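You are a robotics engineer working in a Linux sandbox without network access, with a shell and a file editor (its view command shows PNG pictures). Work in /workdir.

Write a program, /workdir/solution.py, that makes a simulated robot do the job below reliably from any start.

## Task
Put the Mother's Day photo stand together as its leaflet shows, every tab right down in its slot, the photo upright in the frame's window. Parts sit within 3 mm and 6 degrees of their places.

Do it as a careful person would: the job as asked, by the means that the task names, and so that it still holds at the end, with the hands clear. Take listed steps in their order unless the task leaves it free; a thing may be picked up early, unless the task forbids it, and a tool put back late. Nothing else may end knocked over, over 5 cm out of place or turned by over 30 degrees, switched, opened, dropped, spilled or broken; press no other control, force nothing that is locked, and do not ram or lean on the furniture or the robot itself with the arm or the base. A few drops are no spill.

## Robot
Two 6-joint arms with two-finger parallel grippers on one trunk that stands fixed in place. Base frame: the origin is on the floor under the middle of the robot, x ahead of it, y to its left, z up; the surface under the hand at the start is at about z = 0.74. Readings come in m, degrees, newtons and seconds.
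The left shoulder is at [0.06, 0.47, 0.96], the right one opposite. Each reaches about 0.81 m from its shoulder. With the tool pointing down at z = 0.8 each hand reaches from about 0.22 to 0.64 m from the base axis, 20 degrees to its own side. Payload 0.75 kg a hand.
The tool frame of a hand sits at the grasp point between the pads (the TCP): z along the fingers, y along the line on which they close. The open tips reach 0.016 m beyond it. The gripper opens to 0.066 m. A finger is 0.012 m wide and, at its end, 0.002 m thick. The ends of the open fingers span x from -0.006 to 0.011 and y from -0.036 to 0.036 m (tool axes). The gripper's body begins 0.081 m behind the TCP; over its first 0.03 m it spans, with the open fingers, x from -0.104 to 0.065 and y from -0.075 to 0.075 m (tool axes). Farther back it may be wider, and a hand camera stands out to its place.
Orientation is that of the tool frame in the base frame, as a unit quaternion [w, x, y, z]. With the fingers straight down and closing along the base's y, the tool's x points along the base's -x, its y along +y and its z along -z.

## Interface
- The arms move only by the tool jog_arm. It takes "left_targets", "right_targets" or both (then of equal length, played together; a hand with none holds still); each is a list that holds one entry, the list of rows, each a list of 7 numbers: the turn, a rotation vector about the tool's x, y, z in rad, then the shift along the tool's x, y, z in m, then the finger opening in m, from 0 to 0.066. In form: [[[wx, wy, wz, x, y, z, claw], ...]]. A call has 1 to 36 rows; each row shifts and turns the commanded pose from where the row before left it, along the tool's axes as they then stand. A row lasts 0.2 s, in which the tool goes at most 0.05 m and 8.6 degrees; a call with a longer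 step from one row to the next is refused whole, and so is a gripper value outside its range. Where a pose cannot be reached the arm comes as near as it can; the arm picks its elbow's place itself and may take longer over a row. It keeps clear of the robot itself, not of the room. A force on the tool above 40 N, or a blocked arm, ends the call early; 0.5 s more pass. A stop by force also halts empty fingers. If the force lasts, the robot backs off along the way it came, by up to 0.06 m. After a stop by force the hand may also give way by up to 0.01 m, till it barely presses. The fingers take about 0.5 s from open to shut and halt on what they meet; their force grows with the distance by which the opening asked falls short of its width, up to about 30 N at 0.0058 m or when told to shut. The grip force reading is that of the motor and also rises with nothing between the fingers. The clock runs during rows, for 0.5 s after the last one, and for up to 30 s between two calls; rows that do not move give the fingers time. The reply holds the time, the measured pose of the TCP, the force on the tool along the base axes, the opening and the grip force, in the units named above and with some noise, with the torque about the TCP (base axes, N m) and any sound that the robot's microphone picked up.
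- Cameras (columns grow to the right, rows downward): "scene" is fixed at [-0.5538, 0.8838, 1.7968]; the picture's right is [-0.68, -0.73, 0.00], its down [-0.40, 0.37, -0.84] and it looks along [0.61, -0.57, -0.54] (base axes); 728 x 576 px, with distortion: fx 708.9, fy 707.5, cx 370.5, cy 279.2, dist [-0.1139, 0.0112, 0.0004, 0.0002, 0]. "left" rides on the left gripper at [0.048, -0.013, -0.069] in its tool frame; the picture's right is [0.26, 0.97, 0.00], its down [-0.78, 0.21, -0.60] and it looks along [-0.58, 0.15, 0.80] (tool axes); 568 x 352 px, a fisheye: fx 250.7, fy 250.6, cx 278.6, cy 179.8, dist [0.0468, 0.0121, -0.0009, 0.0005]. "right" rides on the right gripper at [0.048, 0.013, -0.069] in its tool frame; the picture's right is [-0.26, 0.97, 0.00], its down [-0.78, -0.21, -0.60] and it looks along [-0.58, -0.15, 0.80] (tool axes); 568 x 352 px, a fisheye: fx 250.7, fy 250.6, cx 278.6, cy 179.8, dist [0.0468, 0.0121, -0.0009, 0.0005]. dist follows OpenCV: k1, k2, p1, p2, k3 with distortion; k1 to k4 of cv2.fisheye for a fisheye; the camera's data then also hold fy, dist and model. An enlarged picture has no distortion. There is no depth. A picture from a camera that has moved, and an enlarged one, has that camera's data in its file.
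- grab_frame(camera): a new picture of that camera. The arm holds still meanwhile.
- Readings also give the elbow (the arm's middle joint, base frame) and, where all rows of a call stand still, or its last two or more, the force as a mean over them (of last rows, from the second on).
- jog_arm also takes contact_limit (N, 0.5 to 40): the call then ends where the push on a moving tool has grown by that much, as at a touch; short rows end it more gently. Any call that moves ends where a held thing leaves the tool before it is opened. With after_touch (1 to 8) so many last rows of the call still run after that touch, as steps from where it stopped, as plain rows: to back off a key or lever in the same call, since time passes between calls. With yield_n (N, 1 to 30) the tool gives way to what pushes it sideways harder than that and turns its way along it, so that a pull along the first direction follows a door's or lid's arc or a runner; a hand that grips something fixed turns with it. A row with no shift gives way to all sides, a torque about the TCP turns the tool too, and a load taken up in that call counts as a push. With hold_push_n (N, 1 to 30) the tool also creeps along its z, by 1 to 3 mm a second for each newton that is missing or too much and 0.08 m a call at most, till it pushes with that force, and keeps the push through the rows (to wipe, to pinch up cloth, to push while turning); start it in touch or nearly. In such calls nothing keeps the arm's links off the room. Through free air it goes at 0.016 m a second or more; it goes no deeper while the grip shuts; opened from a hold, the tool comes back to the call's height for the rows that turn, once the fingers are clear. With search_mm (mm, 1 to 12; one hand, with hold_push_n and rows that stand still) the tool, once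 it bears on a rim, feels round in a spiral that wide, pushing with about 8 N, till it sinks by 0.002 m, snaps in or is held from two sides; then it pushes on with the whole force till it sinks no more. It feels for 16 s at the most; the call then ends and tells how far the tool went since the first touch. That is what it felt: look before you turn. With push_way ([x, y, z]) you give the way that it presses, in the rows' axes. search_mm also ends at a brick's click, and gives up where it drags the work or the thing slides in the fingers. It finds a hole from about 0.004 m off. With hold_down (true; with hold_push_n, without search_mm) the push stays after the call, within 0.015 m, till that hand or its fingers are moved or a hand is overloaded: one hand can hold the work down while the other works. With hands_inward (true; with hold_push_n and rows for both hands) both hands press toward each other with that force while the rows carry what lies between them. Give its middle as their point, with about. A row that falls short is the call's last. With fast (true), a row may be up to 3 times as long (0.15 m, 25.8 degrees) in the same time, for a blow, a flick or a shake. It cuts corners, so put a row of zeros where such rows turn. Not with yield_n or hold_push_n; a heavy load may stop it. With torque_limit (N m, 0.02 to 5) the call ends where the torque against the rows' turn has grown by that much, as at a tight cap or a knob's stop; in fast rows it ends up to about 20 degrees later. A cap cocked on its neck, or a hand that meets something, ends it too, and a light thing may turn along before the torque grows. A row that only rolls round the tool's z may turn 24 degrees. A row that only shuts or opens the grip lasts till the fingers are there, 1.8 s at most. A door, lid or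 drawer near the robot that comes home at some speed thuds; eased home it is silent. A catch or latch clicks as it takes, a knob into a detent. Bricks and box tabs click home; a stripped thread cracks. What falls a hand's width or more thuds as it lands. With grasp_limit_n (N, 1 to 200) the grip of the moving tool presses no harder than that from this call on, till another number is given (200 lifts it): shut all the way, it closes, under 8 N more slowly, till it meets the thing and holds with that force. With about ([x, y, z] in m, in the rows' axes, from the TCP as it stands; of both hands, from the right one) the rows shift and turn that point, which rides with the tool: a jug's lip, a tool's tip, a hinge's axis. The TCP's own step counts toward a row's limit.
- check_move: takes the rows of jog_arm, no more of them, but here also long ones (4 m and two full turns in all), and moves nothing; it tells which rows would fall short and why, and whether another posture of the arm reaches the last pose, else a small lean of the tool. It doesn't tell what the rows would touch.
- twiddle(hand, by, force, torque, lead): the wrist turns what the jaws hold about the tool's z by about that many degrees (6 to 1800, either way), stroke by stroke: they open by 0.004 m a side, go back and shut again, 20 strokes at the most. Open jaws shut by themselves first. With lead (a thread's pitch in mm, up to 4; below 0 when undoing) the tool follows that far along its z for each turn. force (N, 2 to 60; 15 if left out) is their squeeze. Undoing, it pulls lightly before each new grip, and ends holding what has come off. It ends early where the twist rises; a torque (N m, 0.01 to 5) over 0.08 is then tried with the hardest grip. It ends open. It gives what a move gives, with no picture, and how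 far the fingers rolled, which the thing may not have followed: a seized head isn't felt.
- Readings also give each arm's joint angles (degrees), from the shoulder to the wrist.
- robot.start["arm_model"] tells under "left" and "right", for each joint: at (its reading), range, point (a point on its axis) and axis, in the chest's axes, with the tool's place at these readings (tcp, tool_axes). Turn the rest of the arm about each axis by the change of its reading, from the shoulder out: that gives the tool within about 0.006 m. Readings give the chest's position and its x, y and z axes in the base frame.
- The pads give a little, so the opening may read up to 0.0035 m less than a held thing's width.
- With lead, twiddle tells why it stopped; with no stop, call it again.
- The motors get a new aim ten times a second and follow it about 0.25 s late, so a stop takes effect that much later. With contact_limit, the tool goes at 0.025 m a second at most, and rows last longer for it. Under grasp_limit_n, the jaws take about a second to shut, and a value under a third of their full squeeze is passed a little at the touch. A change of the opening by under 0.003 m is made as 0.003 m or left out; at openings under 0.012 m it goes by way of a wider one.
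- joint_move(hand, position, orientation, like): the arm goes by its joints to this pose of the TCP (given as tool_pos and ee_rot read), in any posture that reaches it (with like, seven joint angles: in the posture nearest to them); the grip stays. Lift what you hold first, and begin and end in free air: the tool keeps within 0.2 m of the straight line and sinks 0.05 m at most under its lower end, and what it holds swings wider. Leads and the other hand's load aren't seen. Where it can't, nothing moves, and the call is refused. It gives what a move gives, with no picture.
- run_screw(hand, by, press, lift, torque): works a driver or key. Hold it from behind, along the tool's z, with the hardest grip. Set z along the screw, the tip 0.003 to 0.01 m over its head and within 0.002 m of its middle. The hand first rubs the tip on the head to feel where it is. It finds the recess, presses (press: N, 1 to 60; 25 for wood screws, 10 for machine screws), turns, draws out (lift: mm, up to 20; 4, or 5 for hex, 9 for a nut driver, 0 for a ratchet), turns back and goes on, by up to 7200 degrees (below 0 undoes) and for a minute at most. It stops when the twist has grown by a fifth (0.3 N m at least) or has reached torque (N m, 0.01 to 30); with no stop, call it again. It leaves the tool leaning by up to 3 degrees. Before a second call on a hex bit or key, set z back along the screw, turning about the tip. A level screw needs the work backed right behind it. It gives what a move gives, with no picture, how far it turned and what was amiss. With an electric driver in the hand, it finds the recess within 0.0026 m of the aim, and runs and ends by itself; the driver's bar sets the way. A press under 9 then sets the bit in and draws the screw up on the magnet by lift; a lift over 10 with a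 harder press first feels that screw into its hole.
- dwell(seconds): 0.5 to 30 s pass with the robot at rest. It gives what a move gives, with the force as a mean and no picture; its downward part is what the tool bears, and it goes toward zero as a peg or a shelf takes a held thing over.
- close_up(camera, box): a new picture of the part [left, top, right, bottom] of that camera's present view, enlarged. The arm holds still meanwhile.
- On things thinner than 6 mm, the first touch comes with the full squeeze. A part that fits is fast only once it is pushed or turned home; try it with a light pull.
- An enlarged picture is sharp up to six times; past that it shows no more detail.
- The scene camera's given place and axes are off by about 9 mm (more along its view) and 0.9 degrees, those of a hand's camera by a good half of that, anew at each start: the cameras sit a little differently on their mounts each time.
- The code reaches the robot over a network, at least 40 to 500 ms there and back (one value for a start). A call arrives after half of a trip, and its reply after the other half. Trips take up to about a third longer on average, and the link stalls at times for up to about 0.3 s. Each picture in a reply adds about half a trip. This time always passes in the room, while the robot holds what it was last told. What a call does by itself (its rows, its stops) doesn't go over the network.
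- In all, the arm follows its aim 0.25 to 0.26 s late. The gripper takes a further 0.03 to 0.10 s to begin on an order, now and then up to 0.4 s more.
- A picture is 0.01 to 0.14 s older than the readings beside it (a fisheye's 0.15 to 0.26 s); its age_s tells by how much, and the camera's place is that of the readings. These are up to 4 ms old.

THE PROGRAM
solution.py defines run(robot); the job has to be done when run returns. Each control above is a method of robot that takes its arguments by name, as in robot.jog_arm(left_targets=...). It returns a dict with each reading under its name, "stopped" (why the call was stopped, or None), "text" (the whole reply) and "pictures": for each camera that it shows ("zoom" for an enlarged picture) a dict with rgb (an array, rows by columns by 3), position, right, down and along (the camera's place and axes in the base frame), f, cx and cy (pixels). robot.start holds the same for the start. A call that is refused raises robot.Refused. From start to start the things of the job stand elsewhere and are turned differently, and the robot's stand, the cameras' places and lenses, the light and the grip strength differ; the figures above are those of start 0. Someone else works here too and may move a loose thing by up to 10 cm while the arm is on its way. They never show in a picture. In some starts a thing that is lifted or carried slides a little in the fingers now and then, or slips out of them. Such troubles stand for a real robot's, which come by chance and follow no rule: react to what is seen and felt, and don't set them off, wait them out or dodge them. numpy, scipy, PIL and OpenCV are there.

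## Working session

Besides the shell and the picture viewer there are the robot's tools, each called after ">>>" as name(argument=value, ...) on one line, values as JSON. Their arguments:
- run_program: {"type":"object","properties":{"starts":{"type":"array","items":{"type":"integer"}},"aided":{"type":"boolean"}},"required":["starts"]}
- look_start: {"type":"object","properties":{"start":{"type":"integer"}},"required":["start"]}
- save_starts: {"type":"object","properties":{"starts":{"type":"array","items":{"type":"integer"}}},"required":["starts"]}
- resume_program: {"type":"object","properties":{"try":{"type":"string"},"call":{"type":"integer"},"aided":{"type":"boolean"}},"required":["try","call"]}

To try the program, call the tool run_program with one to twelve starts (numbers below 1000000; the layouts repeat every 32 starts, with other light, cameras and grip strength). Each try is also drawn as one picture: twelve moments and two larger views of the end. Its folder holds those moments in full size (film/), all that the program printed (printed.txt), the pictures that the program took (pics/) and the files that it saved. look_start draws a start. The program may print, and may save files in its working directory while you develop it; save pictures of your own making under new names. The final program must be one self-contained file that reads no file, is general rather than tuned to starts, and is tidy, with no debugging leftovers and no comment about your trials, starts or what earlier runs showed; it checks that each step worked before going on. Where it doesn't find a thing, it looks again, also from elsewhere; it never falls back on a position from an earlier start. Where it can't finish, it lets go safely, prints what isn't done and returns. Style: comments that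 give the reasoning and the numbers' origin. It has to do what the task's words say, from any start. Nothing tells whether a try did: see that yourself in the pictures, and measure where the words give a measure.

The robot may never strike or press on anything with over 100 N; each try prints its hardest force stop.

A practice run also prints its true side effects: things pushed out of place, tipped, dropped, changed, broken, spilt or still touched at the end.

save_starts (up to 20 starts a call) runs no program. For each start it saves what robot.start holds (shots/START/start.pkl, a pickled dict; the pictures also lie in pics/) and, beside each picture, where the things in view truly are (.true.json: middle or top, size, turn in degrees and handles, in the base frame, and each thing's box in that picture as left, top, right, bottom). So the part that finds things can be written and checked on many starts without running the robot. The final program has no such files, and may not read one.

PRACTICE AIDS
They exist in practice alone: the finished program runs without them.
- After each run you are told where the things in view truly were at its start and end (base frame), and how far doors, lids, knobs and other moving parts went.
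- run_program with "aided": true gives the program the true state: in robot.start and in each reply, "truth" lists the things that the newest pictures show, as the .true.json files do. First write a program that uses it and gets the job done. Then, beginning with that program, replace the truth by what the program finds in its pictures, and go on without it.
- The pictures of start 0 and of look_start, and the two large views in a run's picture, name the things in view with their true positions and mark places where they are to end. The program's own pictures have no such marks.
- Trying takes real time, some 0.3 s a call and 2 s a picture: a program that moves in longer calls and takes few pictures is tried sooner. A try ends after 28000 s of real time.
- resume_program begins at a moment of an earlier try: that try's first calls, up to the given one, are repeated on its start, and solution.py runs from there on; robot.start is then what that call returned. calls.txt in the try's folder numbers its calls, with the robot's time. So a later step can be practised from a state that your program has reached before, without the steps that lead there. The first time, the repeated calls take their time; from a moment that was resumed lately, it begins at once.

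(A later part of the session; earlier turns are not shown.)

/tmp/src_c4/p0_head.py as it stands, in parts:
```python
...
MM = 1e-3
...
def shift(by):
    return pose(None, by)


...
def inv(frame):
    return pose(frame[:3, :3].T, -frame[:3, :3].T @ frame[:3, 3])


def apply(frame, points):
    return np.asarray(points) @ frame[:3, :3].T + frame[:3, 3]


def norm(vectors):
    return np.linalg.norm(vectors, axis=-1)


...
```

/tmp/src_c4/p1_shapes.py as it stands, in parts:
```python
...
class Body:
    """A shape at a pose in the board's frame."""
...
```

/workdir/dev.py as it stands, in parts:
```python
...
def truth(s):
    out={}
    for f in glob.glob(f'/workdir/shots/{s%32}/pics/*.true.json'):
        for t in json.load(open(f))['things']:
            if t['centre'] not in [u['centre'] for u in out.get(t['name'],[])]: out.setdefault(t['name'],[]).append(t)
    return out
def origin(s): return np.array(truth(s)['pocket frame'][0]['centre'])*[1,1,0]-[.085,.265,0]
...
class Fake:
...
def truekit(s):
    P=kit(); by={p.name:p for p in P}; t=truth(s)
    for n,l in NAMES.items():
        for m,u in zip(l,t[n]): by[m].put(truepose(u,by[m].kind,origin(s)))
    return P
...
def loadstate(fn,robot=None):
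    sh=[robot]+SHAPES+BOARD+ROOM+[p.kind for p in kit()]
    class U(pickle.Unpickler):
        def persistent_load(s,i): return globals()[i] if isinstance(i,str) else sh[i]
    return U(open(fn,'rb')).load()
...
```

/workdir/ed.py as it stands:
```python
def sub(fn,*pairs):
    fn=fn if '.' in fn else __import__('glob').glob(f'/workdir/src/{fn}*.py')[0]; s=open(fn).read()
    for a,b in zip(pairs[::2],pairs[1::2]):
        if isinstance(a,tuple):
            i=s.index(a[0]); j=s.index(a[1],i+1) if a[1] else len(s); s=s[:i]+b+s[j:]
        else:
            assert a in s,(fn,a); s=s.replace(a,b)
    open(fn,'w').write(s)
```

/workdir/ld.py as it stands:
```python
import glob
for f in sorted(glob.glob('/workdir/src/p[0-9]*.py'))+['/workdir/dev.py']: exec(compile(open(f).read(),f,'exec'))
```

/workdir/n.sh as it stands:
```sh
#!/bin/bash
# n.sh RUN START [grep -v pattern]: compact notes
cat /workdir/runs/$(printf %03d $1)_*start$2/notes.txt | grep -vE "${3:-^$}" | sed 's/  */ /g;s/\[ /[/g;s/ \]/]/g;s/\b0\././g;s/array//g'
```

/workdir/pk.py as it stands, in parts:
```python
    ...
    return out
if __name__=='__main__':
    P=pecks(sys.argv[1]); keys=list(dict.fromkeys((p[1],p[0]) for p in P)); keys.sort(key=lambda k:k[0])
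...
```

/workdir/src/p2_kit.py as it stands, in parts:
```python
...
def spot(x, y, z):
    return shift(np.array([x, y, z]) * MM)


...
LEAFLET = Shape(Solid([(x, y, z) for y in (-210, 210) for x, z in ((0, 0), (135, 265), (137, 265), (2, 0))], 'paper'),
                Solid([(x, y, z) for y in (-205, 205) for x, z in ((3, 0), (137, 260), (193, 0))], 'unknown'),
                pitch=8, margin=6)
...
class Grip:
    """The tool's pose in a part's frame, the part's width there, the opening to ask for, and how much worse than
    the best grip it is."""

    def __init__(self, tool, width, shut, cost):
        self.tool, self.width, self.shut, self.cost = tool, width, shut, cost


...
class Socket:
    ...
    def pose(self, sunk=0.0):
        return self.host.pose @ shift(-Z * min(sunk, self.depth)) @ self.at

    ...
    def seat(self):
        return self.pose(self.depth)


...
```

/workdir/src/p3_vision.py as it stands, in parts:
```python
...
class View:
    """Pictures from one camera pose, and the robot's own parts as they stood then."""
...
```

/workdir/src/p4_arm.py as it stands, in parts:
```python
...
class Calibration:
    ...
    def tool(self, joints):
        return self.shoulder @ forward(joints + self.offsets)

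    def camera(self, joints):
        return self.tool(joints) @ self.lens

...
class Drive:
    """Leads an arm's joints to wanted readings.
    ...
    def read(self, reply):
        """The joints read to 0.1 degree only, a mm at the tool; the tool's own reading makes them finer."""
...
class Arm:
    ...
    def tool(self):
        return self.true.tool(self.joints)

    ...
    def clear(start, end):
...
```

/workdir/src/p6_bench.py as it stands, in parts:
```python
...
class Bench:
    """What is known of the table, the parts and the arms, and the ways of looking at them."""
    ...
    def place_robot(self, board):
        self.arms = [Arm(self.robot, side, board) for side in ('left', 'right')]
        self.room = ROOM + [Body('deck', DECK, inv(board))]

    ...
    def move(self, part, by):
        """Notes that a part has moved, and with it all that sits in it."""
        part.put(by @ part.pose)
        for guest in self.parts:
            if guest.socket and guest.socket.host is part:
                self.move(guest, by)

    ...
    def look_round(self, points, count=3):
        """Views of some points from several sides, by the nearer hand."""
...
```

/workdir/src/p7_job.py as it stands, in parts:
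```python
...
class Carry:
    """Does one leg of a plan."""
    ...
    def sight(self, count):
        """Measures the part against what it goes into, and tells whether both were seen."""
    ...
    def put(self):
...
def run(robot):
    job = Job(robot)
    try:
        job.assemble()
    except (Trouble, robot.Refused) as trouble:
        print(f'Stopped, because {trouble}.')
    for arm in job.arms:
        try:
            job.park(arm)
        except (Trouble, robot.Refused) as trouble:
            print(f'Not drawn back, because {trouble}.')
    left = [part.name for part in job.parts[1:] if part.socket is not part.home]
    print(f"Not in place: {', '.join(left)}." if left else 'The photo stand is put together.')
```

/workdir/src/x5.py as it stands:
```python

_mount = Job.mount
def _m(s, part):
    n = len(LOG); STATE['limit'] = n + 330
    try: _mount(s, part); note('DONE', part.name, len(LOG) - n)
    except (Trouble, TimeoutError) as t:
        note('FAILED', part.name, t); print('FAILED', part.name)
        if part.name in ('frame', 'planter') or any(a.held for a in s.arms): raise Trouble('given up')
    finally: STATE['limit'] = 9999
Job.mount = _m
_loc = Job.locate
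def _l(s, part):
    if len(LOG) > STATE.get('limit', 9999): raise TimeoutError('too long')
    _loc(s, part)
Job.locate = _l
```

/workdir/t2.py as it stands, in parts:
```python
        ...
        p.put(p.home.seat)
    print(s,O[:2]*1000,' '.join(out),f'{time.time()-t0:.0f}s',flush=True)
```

>>> run_program(starts=[0,3,4,7,9,13,21,24], aided=true)

```text
start 0: the program ran to its end; ended at 265 s after 58 calls; force stops 0; side effects: none; picture: runs/025_start0/film.png
truly, at the start (base frame, m): pocket frame middle [0.587, 0.259, 0.831], turned -90.0 degrees; mounted photo middle [0.504, 0.259, 0.81], turned -90.0 degrees; heart crest middle [0.417, 0.259, 0.779], turned -90.0 degrees; sloping strut middle [0.571, -0.341, 0.799], turned -90.0 degrees; navy dress form middle [0.587, -0.241, 0.84], turned -90.0 degrees; little sun hat middle [0.399, -0.004, 0.757], turned -91.0 degrees; letter m middle [0.497, -0.206, 0.772], turned -90.0 degrees; letter o middle [0.497, -0.336, 0.773], turned -90.0 degrees; letter m middle [0.497, -0.271, 0.772], turned -90.0 degrees; matchbox planter middle [0.342, -0.16, 0.763], turned 150.0 degrees; short paper rose middle [0.538, -0.162, 0.758], turned 113.0 degrees; short paper rose middle [0.363, -0.051, 0.758], turned 59.0 degrees; tall paper rose middle [0.376, -0.331, 0.755], turned -25.0 degrees; photo stand project board middle [0.462, -0.006, 0.753], turned -90.0 degrees; slotted base middle [0.502, -0.006, 0.759], turned -90.0 degrees
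truly, at the end (base frame, m): pocket frame middle [0.587, 0.259, 0.831], turned -90.0 degrees; mounted photo middle [0.504, 0.259, 0.81], turned -90.0 degrees; heart crest middle [0.417, 0.259, 0.779], turned -90.0 degrees; sloping strut middle [0.571, -0.341, 0.799], turned -90.0 degrees; navy dress form middle [0.587, -0.241, 0.84], turned -90.0 degrees; little sun hat middle [0.399, -0.004, 0.757], turned -91.0 degrees; letter m middle [0.497, -0.206, 0.772], turned -90.0 degrees; letter o middle [0.497, -0.336, 0.773], turned -90.0 degrees; letter m middle [0.497, -0.271, 0.772], turned -90.0 degrees; matchbox planter middle [0.342, -0.16, 0.763], turned 150.0 degrees; short paper rose middle [0.538, -0.162, 0.758], turned 113.0 degrees; short paper rose middle [0.363, -0.051, 0.758], turned 59.0 degrees; tall paper rose middle [0.376, -0.331, 0.755], turned -25.0 degrees; slotted base middle [0.502, -0.006, 0.759], turned -90.0 degrees; photo stand project board middle [0.462, -0.006, 0.753], turned -90.0 degrees; photo stand leaflet middle [0.789, -0.055, 0.873], turned -84.0 degrees
if grip.light else 1):
                               ^^^^^^^^^^
AttributeError: 'Grip' object has no attribute 'light'

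58 calls 319 s, cpu 60

start 3: the program ran to its end; ended at 286 s after 61 calls; force stops 0; side effects: none; picture: runs/025_start3/film.png
truly, at the start (base frame, m): pocket frame middle [0.587, 0.259, 0.831], turned -90.0 degrees; mounted photo middle [0.504, 0.259, 0.81], turned -90.0 degrees; heart crest middle [0.417, 0.259, 0.779], turned -90.0 degrees; sloping strut middle [0.571, -0.341, 0.799], turned -90.0 degrees; navy dress form middle [0.587, -0.241, 0.84], turned -90.0 degrees; little sun hat middle [0.284, 0.183, 0.755], turned -175.0 degrees; letter m middle [0.497, -0.206, 0.772], turned -90.0 degrees; letter o middle [0.497, -0.336, 0.773], turned -90.0 degrees; letter m middle [0.497, -0.271, 0.772], turned -90.0 degrees; matchbox planter middle [0.343, -0.412, 0.752], turned -172.0 degrees; short paper rose middle [0.307, -0.031, 0.758], turned -4.0 degrees; short paper rose middle [0.368, -0.299, 0.758], turned -8.0 degrees; tall paper rose middle [0.466, -0.199, 0.755], turned -175.0 degrees; photo stand project board middle [0.462, -0.006, 0.753], turned -90.0 degrees; slotted base middle [0.502, -0.006, 0.759], turned -90.0 degrees
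truly, at the end (base frame, m): pocket frame middle [0.587, 0.259, 0.831], turned -90.0 degrees; mounted photo middle [0.504, 0.259, 0.81], turned -90.0 degrees; heart crest middle [0.417, 0.259, 0.779], turned -90.0 degrees; sloping strut middle [0.571, -0.341, 0.799], turned -90.0 degrees; navy dress form middle [0.587, -0.241, 0.84], turned -90.0 degrees; little sun hat middle [0.284, 0.183, 0.755], turned -175.0 degrees; letter m middle [0.497, -0.206, 0.772], turned -90.0 degrees; letter o middle [0.497, -0.336, 0.773], turned -90.0 degrees; letter m middle [0.497, -0.271, 0.772], turned -90.0 degrees; matchbox planter middle [0.343, -0.412, 0.752], turned -172.0 degrees; short paper rose middle [0.307, -0.031, 0.758], turned -4.0 degrees; short paper rose middle [0.368, -0.299, 0.758], turned -8.0 degrees; tall paper rose middle [0.466, -0.199, 0.755], turned -175.0 degrees; slotted base middle [0.502, -0.006, 0.759], turned -90.0 degrees; photo stand project board middle [0.462, -0.006, 0.753], turned -90.0 degrees; cardboard base middle [0.662, 0.506, 0.745], turned 100.0 degrees
if grip.light else 1):
                               ^^^^^^^^^^
AttributeError: 'Grip' object has no attribute 'light'

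61 calls 315 s, cpu 55

start 4: the program ran to its end; ended at 324 s after 84 calls; force stops 0; side effects: none; picture: runs/025_start4/film.png
truly, at the start (base frame, m): pocket frame middle [0.587, 0.259, 0.831], turned -90.0 degrees; mounted photo middle [0.504, 0.259, 0.81], turned -90.0 degrees; heart crest middle [0.417, 0.259, 0.779], turned -90.0 degrees; sloping strut middle [0.571, -0.341, 0.799], turned -90.0 degrees; navy dress form middle [0.587, -0.241, 0.84], turned -90.0 degrees; little sun hat middle [0.497, 0.174, 0.757], turned 157.0 degrees; letter m middle [0.497, -0.206, 0.772], turned -90.0 degrees; letter o middle [0.497, -0.336, 0.773], turned -90.0 degrees; letter m middle [0.497, -0.271, 0.772], turned -90.0 degrees; matchbox planter middle [0.299, 0.084, 0.763], turned -38.0 degrees; short paper rose middle [0.608, -0.047, 0.758], turned -149.0 degrees; short paper rose middle [0.624, -0.104, 0.753], turned 96.0 degrees; tall paper rose middle [0.544, -0.206, 0.755], turned -15.0 degrees; photo stand project board middle [0.462, -0.006, 0.753], turned -90.0 degrees; slotted base middle [0.502, -0.006, 0.759], turned -90.0 degrees
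truly, at the end (base frame, m): pocket frame middle [0.587, 0.259, 0.831], turned -90.0 degrees; mounted photo middle [0.504, 0.259, 0.81], turned -90.0 degrees; heart crest middle [0.417, 0.259, 0.779], turned -90.0 degrees; sloping strut middle [0.571, -0.341, 0.799], turned -90.0 degrees; navy dress form middle [0.587, -0.241, 0.84], turned -90.0 degrees; little sun hat middle [0.497, 0.174, 0.757], turned 157.0 degrees; letter m middle [0.497, -0.206, 0.772], turned -90.0 degrees; letter o middle [0.497, -0.336, 0.773], turned -90.0 degrees; letter m middle [0.497, -0.271, 0.772], turned -90.0 degrees; matchbox planter middle [0.299, 0.084, 0.763], turned -38.0 degrees; short paper rose middle [0.608, -0.047, 0.758], turned -149.0 degrees; short paper rose middle [0.624, -0.104, 0.753], turned 96.0 degrees; tall paper rose middle [0.544, -0.206, 0.755], turned -15.0 degrees; slotted base middle [0.502, -0.006, 0.759], turned -90.0 degrees; photo stand project board middle [0.462, -0.006, 0.753], turned -90.0 degrees; cardboard base middle [0.573, 0.493, 0.745], turned 105.0 degrees
if grip.light else 1):
                               ^^^^^^^^^^
AttributeError: 'Grip' object has no attribute 'light'

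84 calls 345 s, cpu 56

start 7: the program ran to its end; ended at 266 s after 60 calls; force stops 0; side effects: none; picture: runs/025_start7/film.png
truly, at the start (base frame, m): pocket frame middle [0.537, 0.209, 0.831], turned -90.0 degrees; mounted photo middle [0.454, 0.209, 0.81], turned -90.0 degrees; heart crest middle [0.367, 0.209, 0.779], turned -90.0 degrees; sloping strut middle [0.521, -0.391, 0.799], turned -90.0 degrees; navy dress form middle [0.537, -0.291, 0.84], turned -90.0 degrees; little sun hat middle [0.335, -0.196, 0.757], turned -158.0 degrees; letter m middle [0.447, -0.256, 0.772], turned -90.0 degrees; letter o middle [0.447, -0.386, 0.773], turned -90.0 degrees; letter m middle [0.447, -0.321, 0.772], turned -90.0 degrees; matchbox planter middle [0.289, -0.118, 0.763], turned 47.0 degrees; short paper rose middle [0.337, -0.43, 0.758], turned -89.0 degrees; short paper rose middle [0.312, -0.287, 0.758], turned 121.0 degrees; tall paper rose middle [0.319, -0.34, 0.755], turned -31.0 degrees; photo stand project board middle [0.412, -0.056, 0.753], turned -90.0 degrees; slotted base middle [0.452, -0.056, 0.759], turned -90.0 degrees
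truly, at the end (base frame, m): pocket frame middle [0.537, 0.209, 0.831], turned -90.0 degrees; mounted photo middle [0.454, 0.209, 0.81], turned -90.0 degrees; heart crest middle [0.367, 0.209, 0.779], turned -90.0 degrees; sloping strut middle [0.521, -0.391, 0.799], turned -90.0 degrees; navy dress form middle [0.537, -0.291, 0.84], turned -90.0 degrees; little sun hat middle [0.335, -0.196, 0.757], turned -158.0 degrees; letter m middle [0.447, -0.256, 0.772], turned -90.0 degrees; letter o middle [0.447, -0.386, 0.773], turned -90.0 degrees; letter m middle [0.447, -0.321, 0.772], turned -90.0 degrees; matchbox planter middle [0.289, -0.118, 0.763], turned 47.0 degrees; short paper rose middle [0.337, -0.43, 0.758], turned -89.0 degrees; short paper rose middle [0.312, -0.287, 0.758], turned 121.0 degrees; tall paper rose middle [0.319, -0.34, 0.755], turned -31.0 degrees; slotted base middle [0.452, -0.056, 0.759], turned -90.0 degrees; photo stand project board middle [0.412, -0.056, 0.753], turned -90.0 degrees; photo stand leaflet middle [0.731, -0.103, 0.873], turned -99.0 degrees
if grip.light else 1):
                               ^^^^^^^^^^
AttributeError: 'Grip' object has no attribute 'light'

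60 calls 308 s, cpu 52

start 9: the program ran to its end; ended at 300 s after 69 calls; force stops 0; side effects: none; picture: runs/025_start9/film.png
truly, at the start (base frame, m): pocket frame middle [0.637, 0.259, 0.831], turned -90.0 degrees; mounted photo middle [0.554, 0.259, 0.81], turned -90.0 degrees; heart crest middle [0.467, 0.259, 0.779], turned -90.0 degrees; sloping strut middle [0.621, -0.341, 0.799], turned -90.0 degrees; navy dress form middle [0.637, -0.241, 0.84], turned -90.0 degrees; little sun hat middle [0.349, 0.005, 0.757], turned 69.0 degrees; letter m middle [0.547, -0.206, 0.772], turned -90.0 degrees; letter o middle [0.547, -0.336, 0.773], turned -90.0 degrees; letter m middle [0.547, -0.271, 0.772], turned -90.0 degrees; matchbox planter middle [0.356, -0.214, 0.763], turned -145.0 degrees; short paper rose middle [0.323, -0.094, 0.765], turned 11.0 degrees; short paper rose middle [0.449, -0.162, 0.758], turned -130.0 degrees; tall paper rose middle [0.491, -0.18, 0.755], turned 47.0 degrees; photo stand project board middle [0.512, -0.006, 0.753], turned -90.0 degrees; slotted base middle [0.552, -0.006, 0.759], turned -90.0 degrees
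truly, at the end (base frame, m): pocket frame middle [0.637, 0.259, 0.831], turned -90.0 degrees; mounted photo middle [0.554, 0.259, 0.81], turned -90.0 degrees; sloping strut middle [0.621, -0.341, 0.799], turned -90.0 degrees; navy dress form middle [0.637, -0.241, 0.84], turned -90.0 degrees; little sun hat middle [0.349, 0.005, 0.757], turned 69.0 degrees; letter m middle [0.547, -0.206, 0.772], turned -90.0 degrees; letter o middle [0.547, -0.336, 0.773], turned -90.0 degrees; letter m middle [0.547, -0.271, 0.772], turned -90.0 degrees; matchbox planter middle [0.356, -0.214, 0.763], turned -145.0 degrees; short paper rose middle [0.323, -0.094, 0.765], turned 10.0 degrees; short paper rose middle [0.449, -0.162, 0.758], turned -130.0 degrees; tall paper rose middle [0.491, -0.18, 0.755], turned 47.0 degrees; slotted base middle [0.552, -0.006, 0.759], turned -90.0 degrees; photo stand project board middle [0.512, -0.006, 0.753], turned -90.0 degrees; photo stand leaflet middle [0.816, 0.037, 0.873], turned -94.0 degrees; cardboard base middle [0.654, 0.468, 0.745], turned 94.0 degrees
if grip.light else 1):
                               ^^^^^^^^^^
AttributeError: 'Grip' object has no attribute 'light'

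69 calls 369 s, cpu 50

start 13: the program ran to its end; ended at 254 s after 58 calls; force stops 0; side effects: none; picture: runs/025_start13/film.png
truly, at the start (base frame, m): pocket frame middle [0.587, 0.259, 0.831], turned -90.0 degrees; mounted photo middle [0.504, 0.259, 0.81], turned -90.0 degrees; heart crest middle [0.417, 0.259, 0.779], turned -90.0 degrees; sloping strut middle [0.571, -0.341, 0.799], turned -90.0 degrees; navy dress form middle [0.587, -0.241, 0.84], turned -90.0 degrees; little sun hat middle [0.284, -0.156, 0.755], turned 104.0 degrees; letter m middle [0.497, -0.206, 0.772], turned -90.0 degrees; letter o middle [0.497, -0.336, 0.773], turned -90.0 degrees; letter m middle [0.497, -0.271, 0.772], turned -90.0 degrees; matchbox planter middle [0.366, 0.199, 0.763], turned 179.0 degrees; short paper rose middle [0.45, -0.374, 0.758], turned -89.0 degrees; short paper rose middle [0.471, -0.168, 0.758], turned -179.0 degrees; tall paper rose middle [0.386, -0.348, 0.755], turned 29.0 degrees; photo stand project board middle [0.462, -0.006, 0.753], turned -90.0 degrees; slotted base middle [0.502, -0.006, 0.759], turned -90.0 degrees; photo stand leaflet middle [0.767, 0.015, 0.873], turned -91.0 degrees
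truly, at the end (base frame, m): pocket frame middle [0.587, 0.259, 0.831], turned -90.0 degrees; mounted photo middle [0.504, 0.259, 0.81], turned -90.0 degrees; heart crest middle [0.417, 0.259, 0.779], turned -90.0 degrees; sloping strut middle [0.571, -0.341, 0.799], turned -90.0 degrees; navy dress form middle [0.587, -0.241, 0.84], turned -90.0 degrees; little sun hat middle [0.284, -0.156, 0.755], turned 104.0 degrees; letter m middle [0.497, -0.206, 0.772], turned -90.0 degrees; letter o middle [0.497, -0.336, 0.773], turned -90.0 degrees; letter m middle [0.497, -0.271, 0.772], turned -90.0 degrees; matchbox planter middle [0.366, 0.199, 0.763], turned 179.0 degrees; short paper rose middle [0.471, -0.168, 0.758], turned -179.0 degrees; slotted base middle [0.502, -0.006, 0.759], turned -90.0 degrees; photo stand project board middle [0.462, -0.006, 0.753], turned -90.0 degrees; cardboard base middle [0.583, 0.468, 0.745], turned 100.0 degrees; photo stand leaflet middle [0.767, 0.015, 0.873], turned -91.0 degrees
if grip.light else 1):
                               ^^^^^^^^^^
AttributeError: 'Grip' object has no attribute 'light'

58 calls 301 s, cpu 50

start 21: the program ran to its end; ended at 468 s after 118 calls; force stops 0; side effects: none; picture: runs/025_start21/film.png
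truly, at the start (base frame, m): pocket frame middle [0.587, 0.259, 0.831], turned -90.0 degrees; mounted photo middle [0.504, 0.259, 0.81], turned -90.0 degrees; heart crest middle [0.417, 0.259, 0.779], turned -90.0 degrees; sloping strut middle [0.571, -0.341, 0.799], turned -90.0 degrees; navy dress form middle [0.587, -0.241, 0.84], turned -90.0 degrees; little sun hat middle [0.597, -0.064, 0.757], turned 7.0 degrees; letter m middle [0.497, -0.206, 0.772], turned -90.0 degrees; letter o middle [0.497, -0.336, 0.773], turned -90.0 degrees; letter m middle [0.497, -0.271, 0.772], turned -90.0 degrees; matchbox planter middle [0.351, -0.401, 0.76], turned -124.0 degrees; short paper rose middle [0.454, -0.245, 0.758], turned -152.0 degrees; short paper rose middle [0.325, -0.329, 0.758], turned 128.0 degrees; tall paper rose middle [0.309, -0.127, 0.754], turned -91.0 degrees; photo stand project board middle [0.462, -0.006, 0.753], turned -90.0 degrees; slotted base middle [0.502, -0.006, 0.759], turned -90.0 degrees; photo stand leaflet middle [0.75, 0.058, 0.873], turned -90.0 degrees
truly, at the end (base frame, m): pocket frame middle [0.587, 0.259, 0.831], turned -90.0 degrees; mounted photo middle [0.504, 0.259, 0.81], turned -90.0 degrees; heart crest middle [0.417, 0.259, 0.779], turned -90.0 degrees; sloping strut middle [0.571, -0.341, 0.799], turned -90.0 degrees; navy dress form middle [0.587, -0.241, 0.84], turned -90.0 degrees; little sun hat middle [0.597, -0.064, 0.757], turned 7.0 degrees; letter m middle [0.497, -0.206, 0.772], turned -90.0 degrees; letter o middle [0.497, -0.336, 0.773], turned -90.0 degrees; letter m middle [0.497, -0.271, 0.772], turned -90.0 degrees; matchbox planter middle [0.351, -0.401, 0.76], turned -124.0 degrees; short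 paper rose middle [0.454, -0.245, 0.758], turned -152.0 degrees; short paper rose middle [0.325, -0.329, 0.758], turned 128.0 degrees; tall paper rose middle [0.309, -0.127, 0.754], turned -91.0 degrees; slotted base middle [0.502, -0.006, 0.759], turned -90.0 degrees; photo stand project board middle [0.462, -0.006, 0.753], turned -90.0 degrees; photo stand leaflet middle [0.75, 0.058, 0.873], turned -90.0 degrees
if grip.light else 1):
                               ^^^^^^^^^^
AttributeError: 'Grip' object has no attribute 'light'

118 calls 404 s, cpu 62

start 24: the program ran to its end; ended at 264 s after 61 calls; force stops 0; side effects: none; picture: runs/025_start24/film.png
truly, at the start (base frame, m): pocket frame middle [0.587, 0.259, 0.831], turned -90.0 degrees; mounted photo middle [0.504, 0.259, 0.81], turned -90.0 degrees; heart crest middle [0.417, 0.259, 0.779], turned -90.0 degrees; sloping strut middle [0.571, -0.341, 0.799], turned -90.0 degrees; navy dress form middle [0.587, -0.241, 0.84], turned -90.0 degrees; little sun hat middle [0.361, 0.307, 0.757], turned -167.0 degrees; letter m middle [0.497, -0.206, 0.772], turned -90.0 degrees; letter o middle [0.497, -0.336, 0.773], turned -90.0 degrees; letter m middle [0.497, -0.271, 0.772], turned -90.0 degrees; matchbox planter middle [0.374, -0.023, 0.763], turned 51.0 degrees; short paper rose middle [0.299, -0.258, 0.758], turned 172.0 degrees; short paper rose middle [0.358, -0.232, 0.758], turned 146.0 degrees; tall paper rose middle [0.371, -0.324, 0.755], turned 18.0 degrees; photo stand project board middle [0.462, -0.006, 0.753], turned -90.0 degrees; slotted base middle [0.502, -0.006, 0.759], turned -90.0 degrees
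truly, at the end (base frame, m): pocket frame middle [0.587, 0.259, 0.831], turned -90.0 degrees; mounted photo middle [0.504, 0.259, 0.81], turned -90.0 degrees; heart crest middle [0.417, 0.259, 0.779], turned -90.0 degrees; sloping strut middle [0.571, -0.341, 0.799], turned -90.0 degrees; navy dress form middle [0.587, -0.241, 0.84], turned -90.0 degrees; little sun hat middle [0.361, 0.307, 0.757], turned -167.0 degrees; letter m middle [0.497, -0.206, 0.772], turned -90.0 degrees; letter o middle [0.497, -0.336, 0.773], turned -90.0 degrees; letter m middle [0.497, -0.271, 0.772], turned -90.0 degrees; matchbox planter middle [0.374, -0.023, 0.763], turned 51.0 degrees; short paper rose middle [0.299, -0.258, 0.758], turned 172.0 degrees; short paper rose middle [0.358, -0.232, 0.758], turned 146.0 degrees; tall paper rose middle [0.371, -0.324, 0.755], turned 18.0 degrees; slotted base middle [0.502, -0.006, 0.759], turned -90.0 degrees; photo stand project board middle [0.462, -0.006, 0.753], turned -90.0 degrees; photo stand leaflet middle [0.777, -0.007, 0.873], turned -87.0 degrees
if grip.light else 1):
                               ^^^^^^^^^^
AttributeError: 'Grip' object has no attribute 'light'

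61 calls 306 s, cpu 51
```

```bash
cd /workdir && cat > a.py <<'E'
from ed import sub
sub('p2', '''    the best grip it is."""''','''    the best grip it is. A `light` one asks for no less than that width."""''',
'''        self.tool, self.width, self.shut, self.cost = tool, width, shut, cost
''','''        self.tool, self.width, self.shut, self.cost, self.light = tool, width, shut, cost, shut >= width
''')
E
python3 a.py; cat > mock.py <<'E'
"""python3 mock.py STARTS : the job's logic with perfect motion and sight. V=1 prints notes; J=mm jitters loose parts"""
exec(open('ld.py').read())
import sys,traceback
NOTES=[]; W={}
def note(*a):
    NOTES.append(f"[{W['n']}] "+' '.join(f'{x:.2f}' if isinstance(x,float) else str(x) for x in a))
    if os.environ.get('V') and not a[0].startswith((' ','pick','shut','views','seen','near')): print(NOTES[-1],flush=True)
def checkpoint(job): pass
def follow(s,path,scatter):
    W['n']+=1+len(path)//36; s.joints=np.array(path[-1]); s.reply={'text':'','stopped':None}
    assert np.isfinite(path).all()
    arm=W['job'].arms[s.side=='right']; h=W['held'].get(s.side)
    if h:
        W['true'][h[0]]=arm.tool@h[1]
        if W.get('fault'): W['fault'](s,arm,h)
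Drive.follow=follow
def set_fingers(s,opening,rows=4):
    W['n']+=1; s.opening=s.width=min(opening,.066); s.squeeze=0; s.reply={'text':'','stopped':None}; c=W.get('carry'); arm=W['job'].arms[s.side=='right']
    if c and opening==c.leg.grip.shut:
        s.width=c.leg.grip.width-MM; s.squeeze=10; W['held'][s.side]=(c.part.name,inv(arm.tool)@W['true'][c.part.name])
    elif W['held'].pop(s.side,None) and c.part.name!='base': W['true'][c.part.name]=c.socket.seat@c.turn
Drive.set_fingers=set_fingers
_ci=Carry.__init__
def ci(s,*a): _ci(s,*a); W['carry']=s
Carry.__init__=ci
def find_room(s):
    s.place_robot(shift(W['O'])); s.room+=[Body('leaflet',LEAFLET,spot(170,0,740))]; W['job']=s
    for a in s.arms: a.true.cover=a.true.cover*1e-4
Bench.find_room=find_room
def look(s,arm,points=None): W['n']+=1+(points is not None); return View([],arm.true.camera(arm.joints),[])
Bench.look=look
Bench.find_camera=lambda *a:None
def measure(s,part,views,doubt,frame=None):
    T=W['true'][part.name]
    if norm(T[:3,3]-part.pose[:3,3])>.01: return False
    s.move(part,T@inv(part.pose)); return True
Bench.measure=measure
def find(s,parts,views):
    for p in parts:
        if not p.known: p.put(W['true'][p.name]); p.known=True
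Bench.find=find
def fw(s,p): s.look_round(apply(p.pose,np.array([(-1.3,y,14) for y in range(-4,22,2)])*MM),1); return True
Bench.fills_window=fw
def play(n,fault=None,edit=None):
    NOTES.clear(); W.clear(); W.update(n=0,O=origin(n),held={},true={p.name:p.pose for p in truekit(n)},fault=fault); r=Fake(n%32); r.Refused=ZeroDivisionError; t0=time.time()
    if edit: edit(W['true'])
    out=[]; globals()['print']=(lambda *a,**k:out.append(' '.join(map(str,a)))) if not os.environ.get('V') else __builtins__.print
    try: run(r)
    except Exception: out.append(traceback.format_exc()[-700:])
    del globals()['print']
    tr=[l.split(' ',2)[2] for l in NOTES if 'TROUBLE' in l]
    print(n,W['n'],f'{time.time()-t0:.0f}s',' '.join(out).replace('The photo stand is put together.','ok').split('Not in place')[0],{t:tr.count(t) for t in tr} or '',flush=True)
if __name__=='__main__':
    for n in map(int,sys.argv[1:]): play(n)
E
export OMP_NUM_THREADS=1; V=1 python3 mock.py 4 | cut -c1-150
```

```text
[42] PLAN strut 2.47 [('right', 0.0067, array([ 0.87,  0.  , -0.5 ]))]
[42] AHEAD first short rose inf 8.86
[51] AHEAD first short rose inf 8.86
[68] AHEAD second short rose inf 7.87
[79] AHEAD second short rose inf 7.87
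[96] PLAN strut 2.47 [('right', 0.0067, array([ 0.87,  0.  , -0.5 ]))]
[119] IN strut 1
[124] PLAN frame 0.56 [('left', 0.0105, array([ 0.  , -0.71, -0.71]))]
[149] IN frame 1
[154] PLAN photo 0.48 [('left', 0.0024, array([ 0.  , -0.71, -0.71]))]
[177] IN photo 1
[182] PLAN heart crest 0.45 [('left', 0.006, array([ 0.  , -0.71, -0.71]))]
[204] IN heart crest 1
[209] PLAN dress form 1.13 [('right', 0.0067, array([ 0.  ,  0.71, -0.71]))]
[233] IN dress form 1
[249] PLAN hat 0.74 [('left', 0.021, array([ 0.79,  0.  , -0.61]))]
[274] IN hat 1
[279] PLAN letter O 1.44 [('right', 0.0305, array([ 0.71,  0.  , -0.71]))]
[305] IN letter O 1
[310] PLAN left letter M 7.18 [('right', 0.032, array([ 0.38,  0.  , -0.92])), ('left', 0.032, array([ 0.38,  0.  , -0.92]))]
[334] IN left letter M 1
[339] PLAN left letter M 2.29 [('left', 0.032, array([ 0.38,  0.  , -0.92]))]
[363] IN left letter M 1
[368] PLAN right letter M 1.88 [('right', 0.032, array([ 0.38,  0.  , -0.92]))]
[395] IN right letter M 1
[412] PLAN planter 1.45 [('right', 0.024, array([ 0.  ,  0.5 , -0.87]))]
[437] IN planter 1
[454] PLAN first short rose 0.63 [('right', 0.0185, array([-0.5 ,  0.  , -0.87]))]
[482] IN first short rose 1
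[499] PLAN second short rose 1.82 [('right', 0.0185, array([ 0.99,  0.  , -0.13]))]
[527] IN second short rose 1
[544] PLAN tall rose 0.92 [('right', 0.0185, array([-0.92,  0.  , -0.38]))]
[569] IN tall rose 1
The photo stand is put together.
4 578 40s  
```

```bash
cd /workdir && export OMP_NUM_THREADS=1; for s in 0 3 4 7 9 13 21 24; do echo "== $s"; ./n.sh 25 $s 'fit|File|raise|self|\^|for att|job|try|_run|Carry|Attr|Trace|^$' | awk '!/sighting/ || ($(NF-2)>0.5 && $NF>0.2)' | cut -c1-110 | uniq -w 28; done 2>&1 | head -120
```

```text
== 0
[51] sighting straw [-102.65 1.79 755.83] 7 .96 438 4.22
[51] sighting straw [-102.64 1.8 755.94] 7 .95 474 4.22
[51] sighting straw [-147.21 407.66 752.4] 7 .52 438 .21
[51] sighting box [-160.03 -153.99 762.37] 7 .92 731 1.94
[51] sighting box [-160.02 -154.03 762.32] 7 .91 729 1.94
[51] sighting box [-160.04 -153.98 762.44] 7 .93 788 1.96
[51] sighting pink [-138.96 -45.38 756.59] 7 .95 391 1.98
[51] sighting pink [-139.05 -45.48 756.75] 7 .95 397 2.34
[51] sighting pink [35.57 -155.58 757.] 7 .88 300 1.31
[51] sighting pink [35.6 -155.56 756.98] 7 .88 300 1.53
[51] sighting green [-148.72 -39.84 756.08] 7 .74 453 .26
[51] sighting green [-125.63 -324.98 754.79] 7 .86 407 1.51
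[51] sighting green [-125.59 -324.99 754.76] 7 .87 407 1.73
[51] sighting green [25.7 -159.88 755.75] 7 .84 262 .34
[51] PLAN strut 2.47 [('right', .0067, ([.87, . , -.5]))]
[51] checkpoint 55.41
[51] AHEAD second short rose 6.21 6.12
[51] PLAN strut 2.47 [('right', .0067, ([.87, . , -.5]))]
[58] pick [-.27 .07 -.17 -1.25 .9 .1]
== 3
[55] sighting straw [-218.21 189.27 755.] 7 .95 478 .77
[55] sighting straw [-218.2 189. 755.42] 7 .92 476 .69
[55] sighting box [-158.46 -406.3 751.98] 7 .93 392 1.56
[55] sighting box [-158.43 -406.35 751.94] 7 .93 403 1.56
[55] sighting box [-158.44 -406.35 752.05] 7 .89 444 1.67
[55] sighting box [-158.47 -406.33 752.06] 7 .88 445 1.67
[55] sighting box [-158.51 -406.34 752.01] 6 .89 377 1.72
[55] sighting box [-158.5 -406.34 752.01] 6 .89 377 1.72
[55] sighting box [-158.41 -406.89 752.65] 7 .64 393 1.21
[55] sighting box [-158.47 -406.23 753.46] 7 .77 376 1.31
[55] sighting box [-158.48 -406.29 751.98] 7 .94 389 1.56
[55] sighting pink [-195.14 -25.78 757.35] 7 .95 395 1.92
[55] sighting pink [-195.07 -25.76 757.21] 7 .96 391 2.21
[55] sighting pink [-133.68 -293.13 757.77] 7 .94 314 1.86
[55] sighting pink [-133.66 -293.11 757.71] 7 .92 313 1.92
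[55] sighting green [-194.29 -14.67 756.57] 7 .71 503 .32
[55] sighting green [-194.3 -14.63 756.63] 7 .72 507 .71
[55] sighting green [-36.11 -193.47 754.72] 7 .90 377 1.76
[55] sighting green [-18.05 -183.69 754.05] 7 .51 142 .62
[55] sighting green [211.04 -89.02 783.58] 3 .64 11 .64
[55] PLAN strut 2.67 [('right', .0067, ([.87, . , -.5]))]
[55] checkpoint 53.92
[55] PLAN strut 2.67 [('right', .0067, ([.87, . , -.5]))]
[61] pick [-. -.07 -.02 .29 .3 -.59]
== 4
[52] sighting straw [-5.19 179.25 756.71] 7 .93 520 3.02
[52] sighting straw [-5.15 179.24 756.72] 7 .94 483 2.97
[52] sighting box [-203.17 89.99 762.02] 7 .91 627 1.49
[52] sighting box [-203.15 89.97 762.01] 7 .90 611 1.48
[52] sighting box [-203.16 89.98 761.96] 7 .91 647 1.28
[52] sighting pink [105.71 -40.98 756.71] 7 .91 260 1.61
[52] sighting pink [105.66 -41.04 756.74] 7 .89 261 1.63
[52] sighting pink [122.05 -97.79 752.18] 6 .87 266 .93
[52] sighting pink [122.01 -97.78 752.25] 6 .85 262 1.06
[52] sighting green [41.67 -199.8 754.75] 7 .86 385 1.37
[52] sighting green [41.74 -199.81 754.73] 7 .88 387 1.56
[52] PLAN strut 2.33 [('right', .0067, ([.87, . , -.5]))]
[52] checkpoint 49.53
[52] AHEAD first short rose inf inf
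[52] AHEAD second short rose inf 7.52
[63] sighting pink [105.33 -42.02 758.] 3 .91 372 1.79
[63] sighting pink [105.32 -42. 757.91] 3 .94 356 1.74
[63] sighting pink [121.95 -98.08 751.78] 3 .86 428 1.17
[63] sighting pink [121.89 -98.03 752.31] 3 .85 434 1.69
[63] AHEAD second short rose inf inf
[63] PLAN strut 2.33 [('right', .0067, ([.87, . , -.5]))]
[67] TROUBLE the strut is not where it was
[77] PLAN strut 2.29 [('right', .0067, ([.87, . , -.5]))]
[84] pick [-.2 -.19 .12 -1.06 .98 -.62]
== 7
[54] sighting straw [-117. -140.05 756.49] 7 .92 608 3.29
[54] sighting box [-163.02 -61.87 762.7] 7 .95 815 2.13
[54] sighting box [-163. -61.86 762.68] 7 .95 769 2.13
[54] sighting pink [-140.41 -230.19 756.85] 7 .85 291 1.43
[54] sighting pink [-140.45 -230.31 756.72] 7 .86 284 1.45
[54] sighting pink [-115.08 -373.91 756.71] 7 .79 242 1.04
[54] sighting pink [-115.06 -373.99 756.82] 7 .79 233 1.24
[54] sighting pink [181.99 -223.96 777.46] 1 .67 9 .42
[54] sighting green [-132.4 -283.13 754.59] 7 .88 407 1.52
[54] sighting green [-132.38 -283.17 754.63] 7 .89 383 1.64
[54] sighting green [197.41 18.92 788.71] 5 .58 214 .50
[54] PLAN strut .88 [('right', .0067, ([.38, . , -.92]))]
[54] checkpoint 50.01
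[54] PLAN strut .88 [('right', .0067, ([.38, . , -.92]))]
[60] pick [-.02 -.2 -.07 -1.54 .7 .51]
== 9
[54] sighting straw [-202.61 10.65 756.89] 7 .99 528 2.25
[54] sighting straw [-202.64 10.68 756.8] 7 .98 514 2.16
[54] sighting box [-196. -207.99 762.9] 7 .85 701 1.79
[54] sighting box [-196.01 -207.99 762.91] 7 .86 696 1.79
[54] sighting box [-196. -208.02 762.8] 7 .84 709 1.81
[54] sighting pink [-103.49 -156.53 757.04] 7 .91 316 2.06
[54] sighting pink [-103.5 -156.61 757.07] 7 .93 310 2.04
[54] sighting pink [-229.54 -88.26 764.81] 7 .92 268 1.38
[54] sighting pink [-229.53 -88.27 764.85] 7 .92 273 1.58
[54] sighting green [-61.51 -174.13 754.58] 7 .89 427 1.60
[54] sighting green [-61.48 -174.12 754.53] 7 .87 430 1.82
[54] sighting green [-94.97 -163.61 756.29] 7 .70 337 .34
[54] PLAN strut inf []
[60] pick [.1 .04 -.19 .59 -1.05 -.92]
 carry.grasp()
== 13
[52] sighting straw [-217.46 -150.7 754.82] 5 .91 376 .73
[52] sighting straw [-217.84 -150.39 754.83] 5 .92 377 .67
[52] sighting box [-136.09 204.89 762.38] 7 .86 719 2.00
[52] sighting box [-136.17 204.83 762.24] 7 .85 721 2.14
[52] sighting box [-136.07 204.89 762.4] 7 .87 741 2.00
[52] sighting box [-136.1 204.89 762.38] 7 .86 723 1.98
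[52] sighting pink [-31.39 -162.32 756.88] 7 .83 333 1.81
[52] sighting pink [-31.44 -162.34 756.87] 7 .86 336 1.96
[52] sighting pink [-51.67 -367.69 757.17] 7 .90 314 1.79
[52] sighting green [-116.34 -341.49 755.09] 7 .91 406 1.71
[52] sighting green [-116.31 -341.48 755.08] 7 .91 410 2.03
[52] sighting green [-31.05 -173.52 756.6] 7 .55 403 .29
[52] sighting green [-30.98 -173.55 756.68] 7 .53 392 .58
[52] PLAN strut 2.52 [('right', .0067, ([.87, . , -.5]))]
[52] checkpoint 48.24
[52] PLAN strut 2.52 [('right', .0067, ([.87, . , -.5]))]
[58] pick [.04 -.14 -.01 -.97 .7 -.18]
```

```bash
cd /workdir && export OMP_NUM_THREADS=1; (python3 mock.py 0 2 3 5 6 7 8 9 10 11 12 > /tmp/m1 & python3 mock.py 14 15 16 18 20 21 22 23 26 27 29 31 > /tmp/m2; wait); cat /tmp/m1 /tmp/m2 | cut -c1-250
```

```text
Still running in the background as job /tmp/bash_jobs.1000/13518a3a244f (pid 7564).
```

```bash
cd /workdir && ./n.sh 25 21 'fit|File|raise|self|\^|for att|job|try|_run|Carry|Attr|Trace|^$|straw|box' | awk '!/sighting/ || ($(NF-2)>0.4 && $NF>0.2)' | cut -c1-110 | uniq -w 26; ./n.sh 25 4 ' cam |part|sighting' | grep -E "strut"; cat /tmp/m1 /tmp/m2 | cut -c1-250
```

```text
[52] sighting pink [-48.34 -239.06 756.88] 7 .92 321 1.58
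[52] sighting pink [-48.33 -239.06 756.87] 7 .91 323 1.82
[52] sighting pink [-176.83 -322.74 757.1] 6 .92 176 1.25
[52] sighting pink [-176.95 -322.67 757.16] 6 .92 168 1.29
[52] sighting pink [-184.32 -115.6 755.7] 7 .61 355 .76
[52] sighting pink [-184.27 -115.58 755.7] 7 .63 352 .83
[52] sighting green [-43.1 -248.77 756.03] 7 .69 408 .45
[102] sighting green [-193.44 -121.03 754.02] 7 .95 399 1.55
[102] PLAN strut 2.52 [('right', .0067, ([.87, . , -.5]))]
[102] checkpoint 53.28
[102] AHEAD hat inf 2.66
[111] AHEAD first short rose 3.58 4.52
[111] PLAN strut 2.54 [('right', .0067, ([.87, . , -.5]))]
[118] pick [-.03 -.02 -.06 .17 .49 -.37]
[52] PLAN strut 2.33 [('right', .0067, ([.87, . , -.5]))]
[63] PLAN strut 2.33 [('right', .0067, ([.87, . , -.5]))]
[67] fit136 strut .00 0 [. . . . . .]
[67] TROUBLE the strut is not where it was
[77] fit141 strut .94 510 [.44 -.35 -1.48 .03 -.19 -.5]
[77] PLAN strut 2.29 [('right', .0067, ([.87, . , -.5]))]
[81] fit143 strut .00 0 [. . . . . .]
0 540 49s ok 
2 499 45s Stopped, because no grip was found that brings the first short rose to its place.  {'no grip was found that brings the first short rose to its place': 12}
3 511 34s ok 
5 574 87s ok 
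6 514 50s ok 
7 490 33s ok 
8 580 44s Stopped, because no grip was found that brings the tall rose to its place.  {'no grip was found that brings the tall rose to its place': 12}
9 558 60s ok 
10 542 71s ok 
11 544 33s ok 
12 482 66s ok 
14 228 19s Stopped, because no grip was found that brings the letter O to its place.  {'no grip was found that brings the letter O to its place': 12}
15 581 43s Stopped, because no grip was found that brings the tall rose to its place.  {'no grip was found that brings the tall rose to its place': 12}
16 559 69s ok 
18 545 87s ok 
20 490 32s ok 
21 536 32s ok 
22 508 74s ok 
23 527 73s Stopped, because no grip was found that brings the first short rose to its place.  {'no grip was found that brings the first short rose to its place': 12}
26 229 19s Stopped, because no grip was found that brings the letter O to its place.  {'no grip was found that brings the letter O to its place': 12}
27 569 95s ok 
29 598 41s ok 
```

```bash
cd /workdir && export OMP_NUM_THREADS=1; cat > a.py <<'E'
exec(open('ld.py').read())
for s,n in ((2,11),(8,13),(15,13),(23,11),(23,12),(4,11),(4,12)):
    p=truekit(s)[n]; print(s,p.name,'bloom',apply(p.pose,[0,0,p.shape.high[2]-.007])/MM,'axis',p.pose[:3,2],origin(s))
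E
python3 a.py; W="letter O" PL="0 1" N=4 python3 t2.py 14 | cut -c1-120;  W="first short rose" PL="0" N=4 python3 t2.py 2 | cut -c1-120; W="tall rose" PL="0" N=4 python3 t2.py 8 | cut -c1-120; tail -1 /tmp/m2
```

```text
2 first short rose bloom [-223.68  -47.91  750.33] axis [ 0.07 -1.    0.07] [ 0.5  -0.01  0.  ]
8 tall rose bloom [  52.52 -370.92  750.48] axis [-0.88  0.47 -0.02] [ 0.5  -0.01  0.  ]
15 tall rose bloom [ 125.02 -247.29  749.66] axis [-0.47 -0.88  0.12] [ 0.5  -0.01  0.  ]
23 first short rose bloom [ -20.   -306.74  759.76] axis [ 0.    0.96 -0.28] [ 0.5  -0.01  0.  ]
23 second short rose bloom [122.31 -10.96 759.33] axis [0.44 0.9  0.07] [ 0.5  -0.01  0.  ]
4 first short rose bloom [ 96.24 -24.75 759.33] axis [-0.51  0.86  0.07] [ 0.5  -0.01  0.  ]
4 second short rose bloom [140.79 -96.02 751.01] axis [ 0.99  0.1  -0.1 ] [ 0.5  -0.01  0.  ]
place 0
  r g48 w30 z[ 0.  0. -1.] x[-1.  0.  0.] c0.0 2.8 finger/part
  r g46 w30 z[ 0.13  0.   -0.99] x[-0.99  0.   -0.13] c0.0 2.8 finger/part
  r g50 w30 z[-0.13  0.   -0.99] x[-0.99  0.    0.13] c0.0 2.8 finger/part
  r g52 w30 z[-0.26  0.   -0.97] x[-0.97  0.    0.26] c0.0 2.8 finger/part
place 1
  r g43 w30 z[ 0.38  0.   -0.92] x[0.92 0.   0.38] c0.1 2.8 finger/part
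  r g42 w30 z[ 0.38  0.   -0.92] x[-0.92  0.   -0.38] c0.1 -9.9 palm/frame
  r g41 w30 z[ 0.5   0.   -0.87] x[0.87 0.   0.5 ] c0.1 2.7 finger/part
  r g40 w30 z[ 0.5   0.   -0.87] x[-0.87  0.   -0.5 ] c0.1 -7.5 palm/heart crest
14 [ 452. -106.] str:r23/7(0.4) fra:l53/10(0.6) pho:l53/2(0.6) cre:l53/6(0.5) for:r15/7(0.8) hat:r30/21(0.3) O:(inf) M:r
place 0
  r g29 w18 z[-0.05  0.75 -0.66] x[ 0.05 -0.66 -0.75] c0.1 -3.2 finger/mat
  r g18 w18 z[-0.05  0.65 -0.75] x[-0.05  0.75  0.66] c0.1 -3.4 palm/mat
  r g30 w18 z[-0.05  0.65 -0.75] x[ 0.05 -0.75 -0.66] c0.1 -2.8 finger/mat
  r g28 w18 z[-0.06  0.83 -0.56] x[ 0.04 -0.56 -0.83] c0.2 -4.6 palm/mat
2 [502.  -6.] str:r60/7(2.5) fra:l45/10(0.6) pho:l45/2(0.5) cre:l45/6(0.5) for:r45/7(1.1) hat:r30/21(0.4) O:r45/30(1.4) 
place 0
  r g29 w18 z[ 0.71 -0.38 -0.59] x[-0.53  0.28 -0.8 ] c0.1 -7.4 finger/rack
  r g30 w18 z[ 0.64 -0.34 -0.69] x[-0.61  0.33 -0.72] c0.1 -7.1 finger/rack
  r g17 w18 z[ 0.55 -0.29 -0.78] x[ 0.69 -0.37  0.62] c0.2 -12.6 palm/rack
  r g31 w18 z[ 0.55 -0.29 -0.78] x[-0.69  0.37 -0.62] c0.2 -7.3 finger/rack
8 [502.  -6.] str:r60/7(2.5) fra:l45/10(0.6) pho:l45/2(0.5) cre:l45/6(0.5) for:r45/7(1.1) hat:r30/21(0.4) O:r45/30(1.4) 
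29 598 41s ok 
```

```bash
cd /workdir && export OMP_NUM_THREADS=1; cat > a.py <<'E'
exec(open('ld.py').read())
for s in (4,9,3):
    j=loadstate(sorted(glob.glob(f'runs/025_start{s}/state*'))[0]); t=truth(s); O=origin(s)
    for p in j.parts[11:]: print(s,p.middle/MM,p.pose[:3,2], round(np.degrees(np.arctan2(p.pose[1,2],p.pose[0,2]))))
    for u in t['short paper rose']+t['tall paper rose']: print('   ',(u['centre']-O)/MM,u['yaw'],u['tilt'])
for s in range(32):
    t=truth(s); O=origin(s)
    for u in t['short paper rose']+t['tall paper rose']:
        if not 80<u['tilt']<88: print(s,(u['centre']-O)/MM,u['yaw'],u['tilt'],end='; ')
print(u)
E
python3 a.py
```

```text
4 [105.71 -40.98 756.71] [-0.5   0.86  0.04] 120
4 [122.01 -97.78 752.25] [ 0.98  0.15 -0.09] 9
4 [  41.74 -199.81  754.73] [-0.3  -0.94  0.14] -108
    [106. -41. 758.] -149.0 86
    [122. -98. 753.] 96.0 96
    [  42. -200.  755.] -15.0 83Traceback (most recent call last):
  File "/workdir/a.py", line 3, in <module>
    j=loadstate(sorted(glob.glob(f'runs/025_start{s}/state*'))[0]); t=truth(s); O=origin(s)
                ~~~~~~~~~~~~~~~~~~~~~~~~~~~~~~~~~~~~~~~~~~~~~~^^^
IndexError: list index out of range
```

```bash
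cd /workdir && export OMP_NUM_THREADS=1; cat > a.py <<'E'
exec(open('ld.py').read())
for s in range(32):
    t=truth(s); O=origin(s); fs=sorted(glob.glob(f'runs/02?_start{s}/state[4-6][0-9].pkl')); j=None
    try: j=loadstate(fs[-1]) if fs else None
    except Exception as e: pass
    for u in t['short paper rose']+t['tall paper rose']:
        if not 80<u['tilt']<88:
            m=[p for p in j.parts[11:] if norm(p.middle-(u['centre']-O))<.01] if j else []
            print(s,u['name'][0],(u['centre']-O)/MM,u['yaw'],u['tilt'],*[(round(np.degrees(np.arctan2(p.pose[1,2],p.pose[0,2]))+90),round(np.degrees(np.arccos(p.pose[2,2])))) for p in m])
E
python3 a.py
```

```text
4 s [122. -98. 753.] 96.0 96 (99, 95)
8 t [  79. -385.  751.] -118.0 91
9 s [-229.  -88.  765.] 11.0 152 (10, 153)
12 s [ -45. -373.  754.] 171.0 68
15 s [ 133. -298.  753.] -60.0 64
16 s [ -54. -333.  775.] -77.0 180 (139, 179)
21 t [-193. -121.  754.] -91.0 80
22 s [-180.  -84.  774.] 52.0 152
23 s [ -20. -325.  765.] 180.0 106 (-41, 112)
23 t [-211. -155.  751.] -118.0 91 (242, 91)
26 t [-161. -381.  752.] -148.0 73
27 s [ 123. -251.  758.] 33.0 49
28 s [  99. -377.  751.] 37.0 92 (40, 97)
28 t [-122. -368.  751.] -4.0 91 (-4, 92)
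29 t [117. -67. 754.] -68.0 78
31 s [-211.   21.  751.] -131.0 91
```

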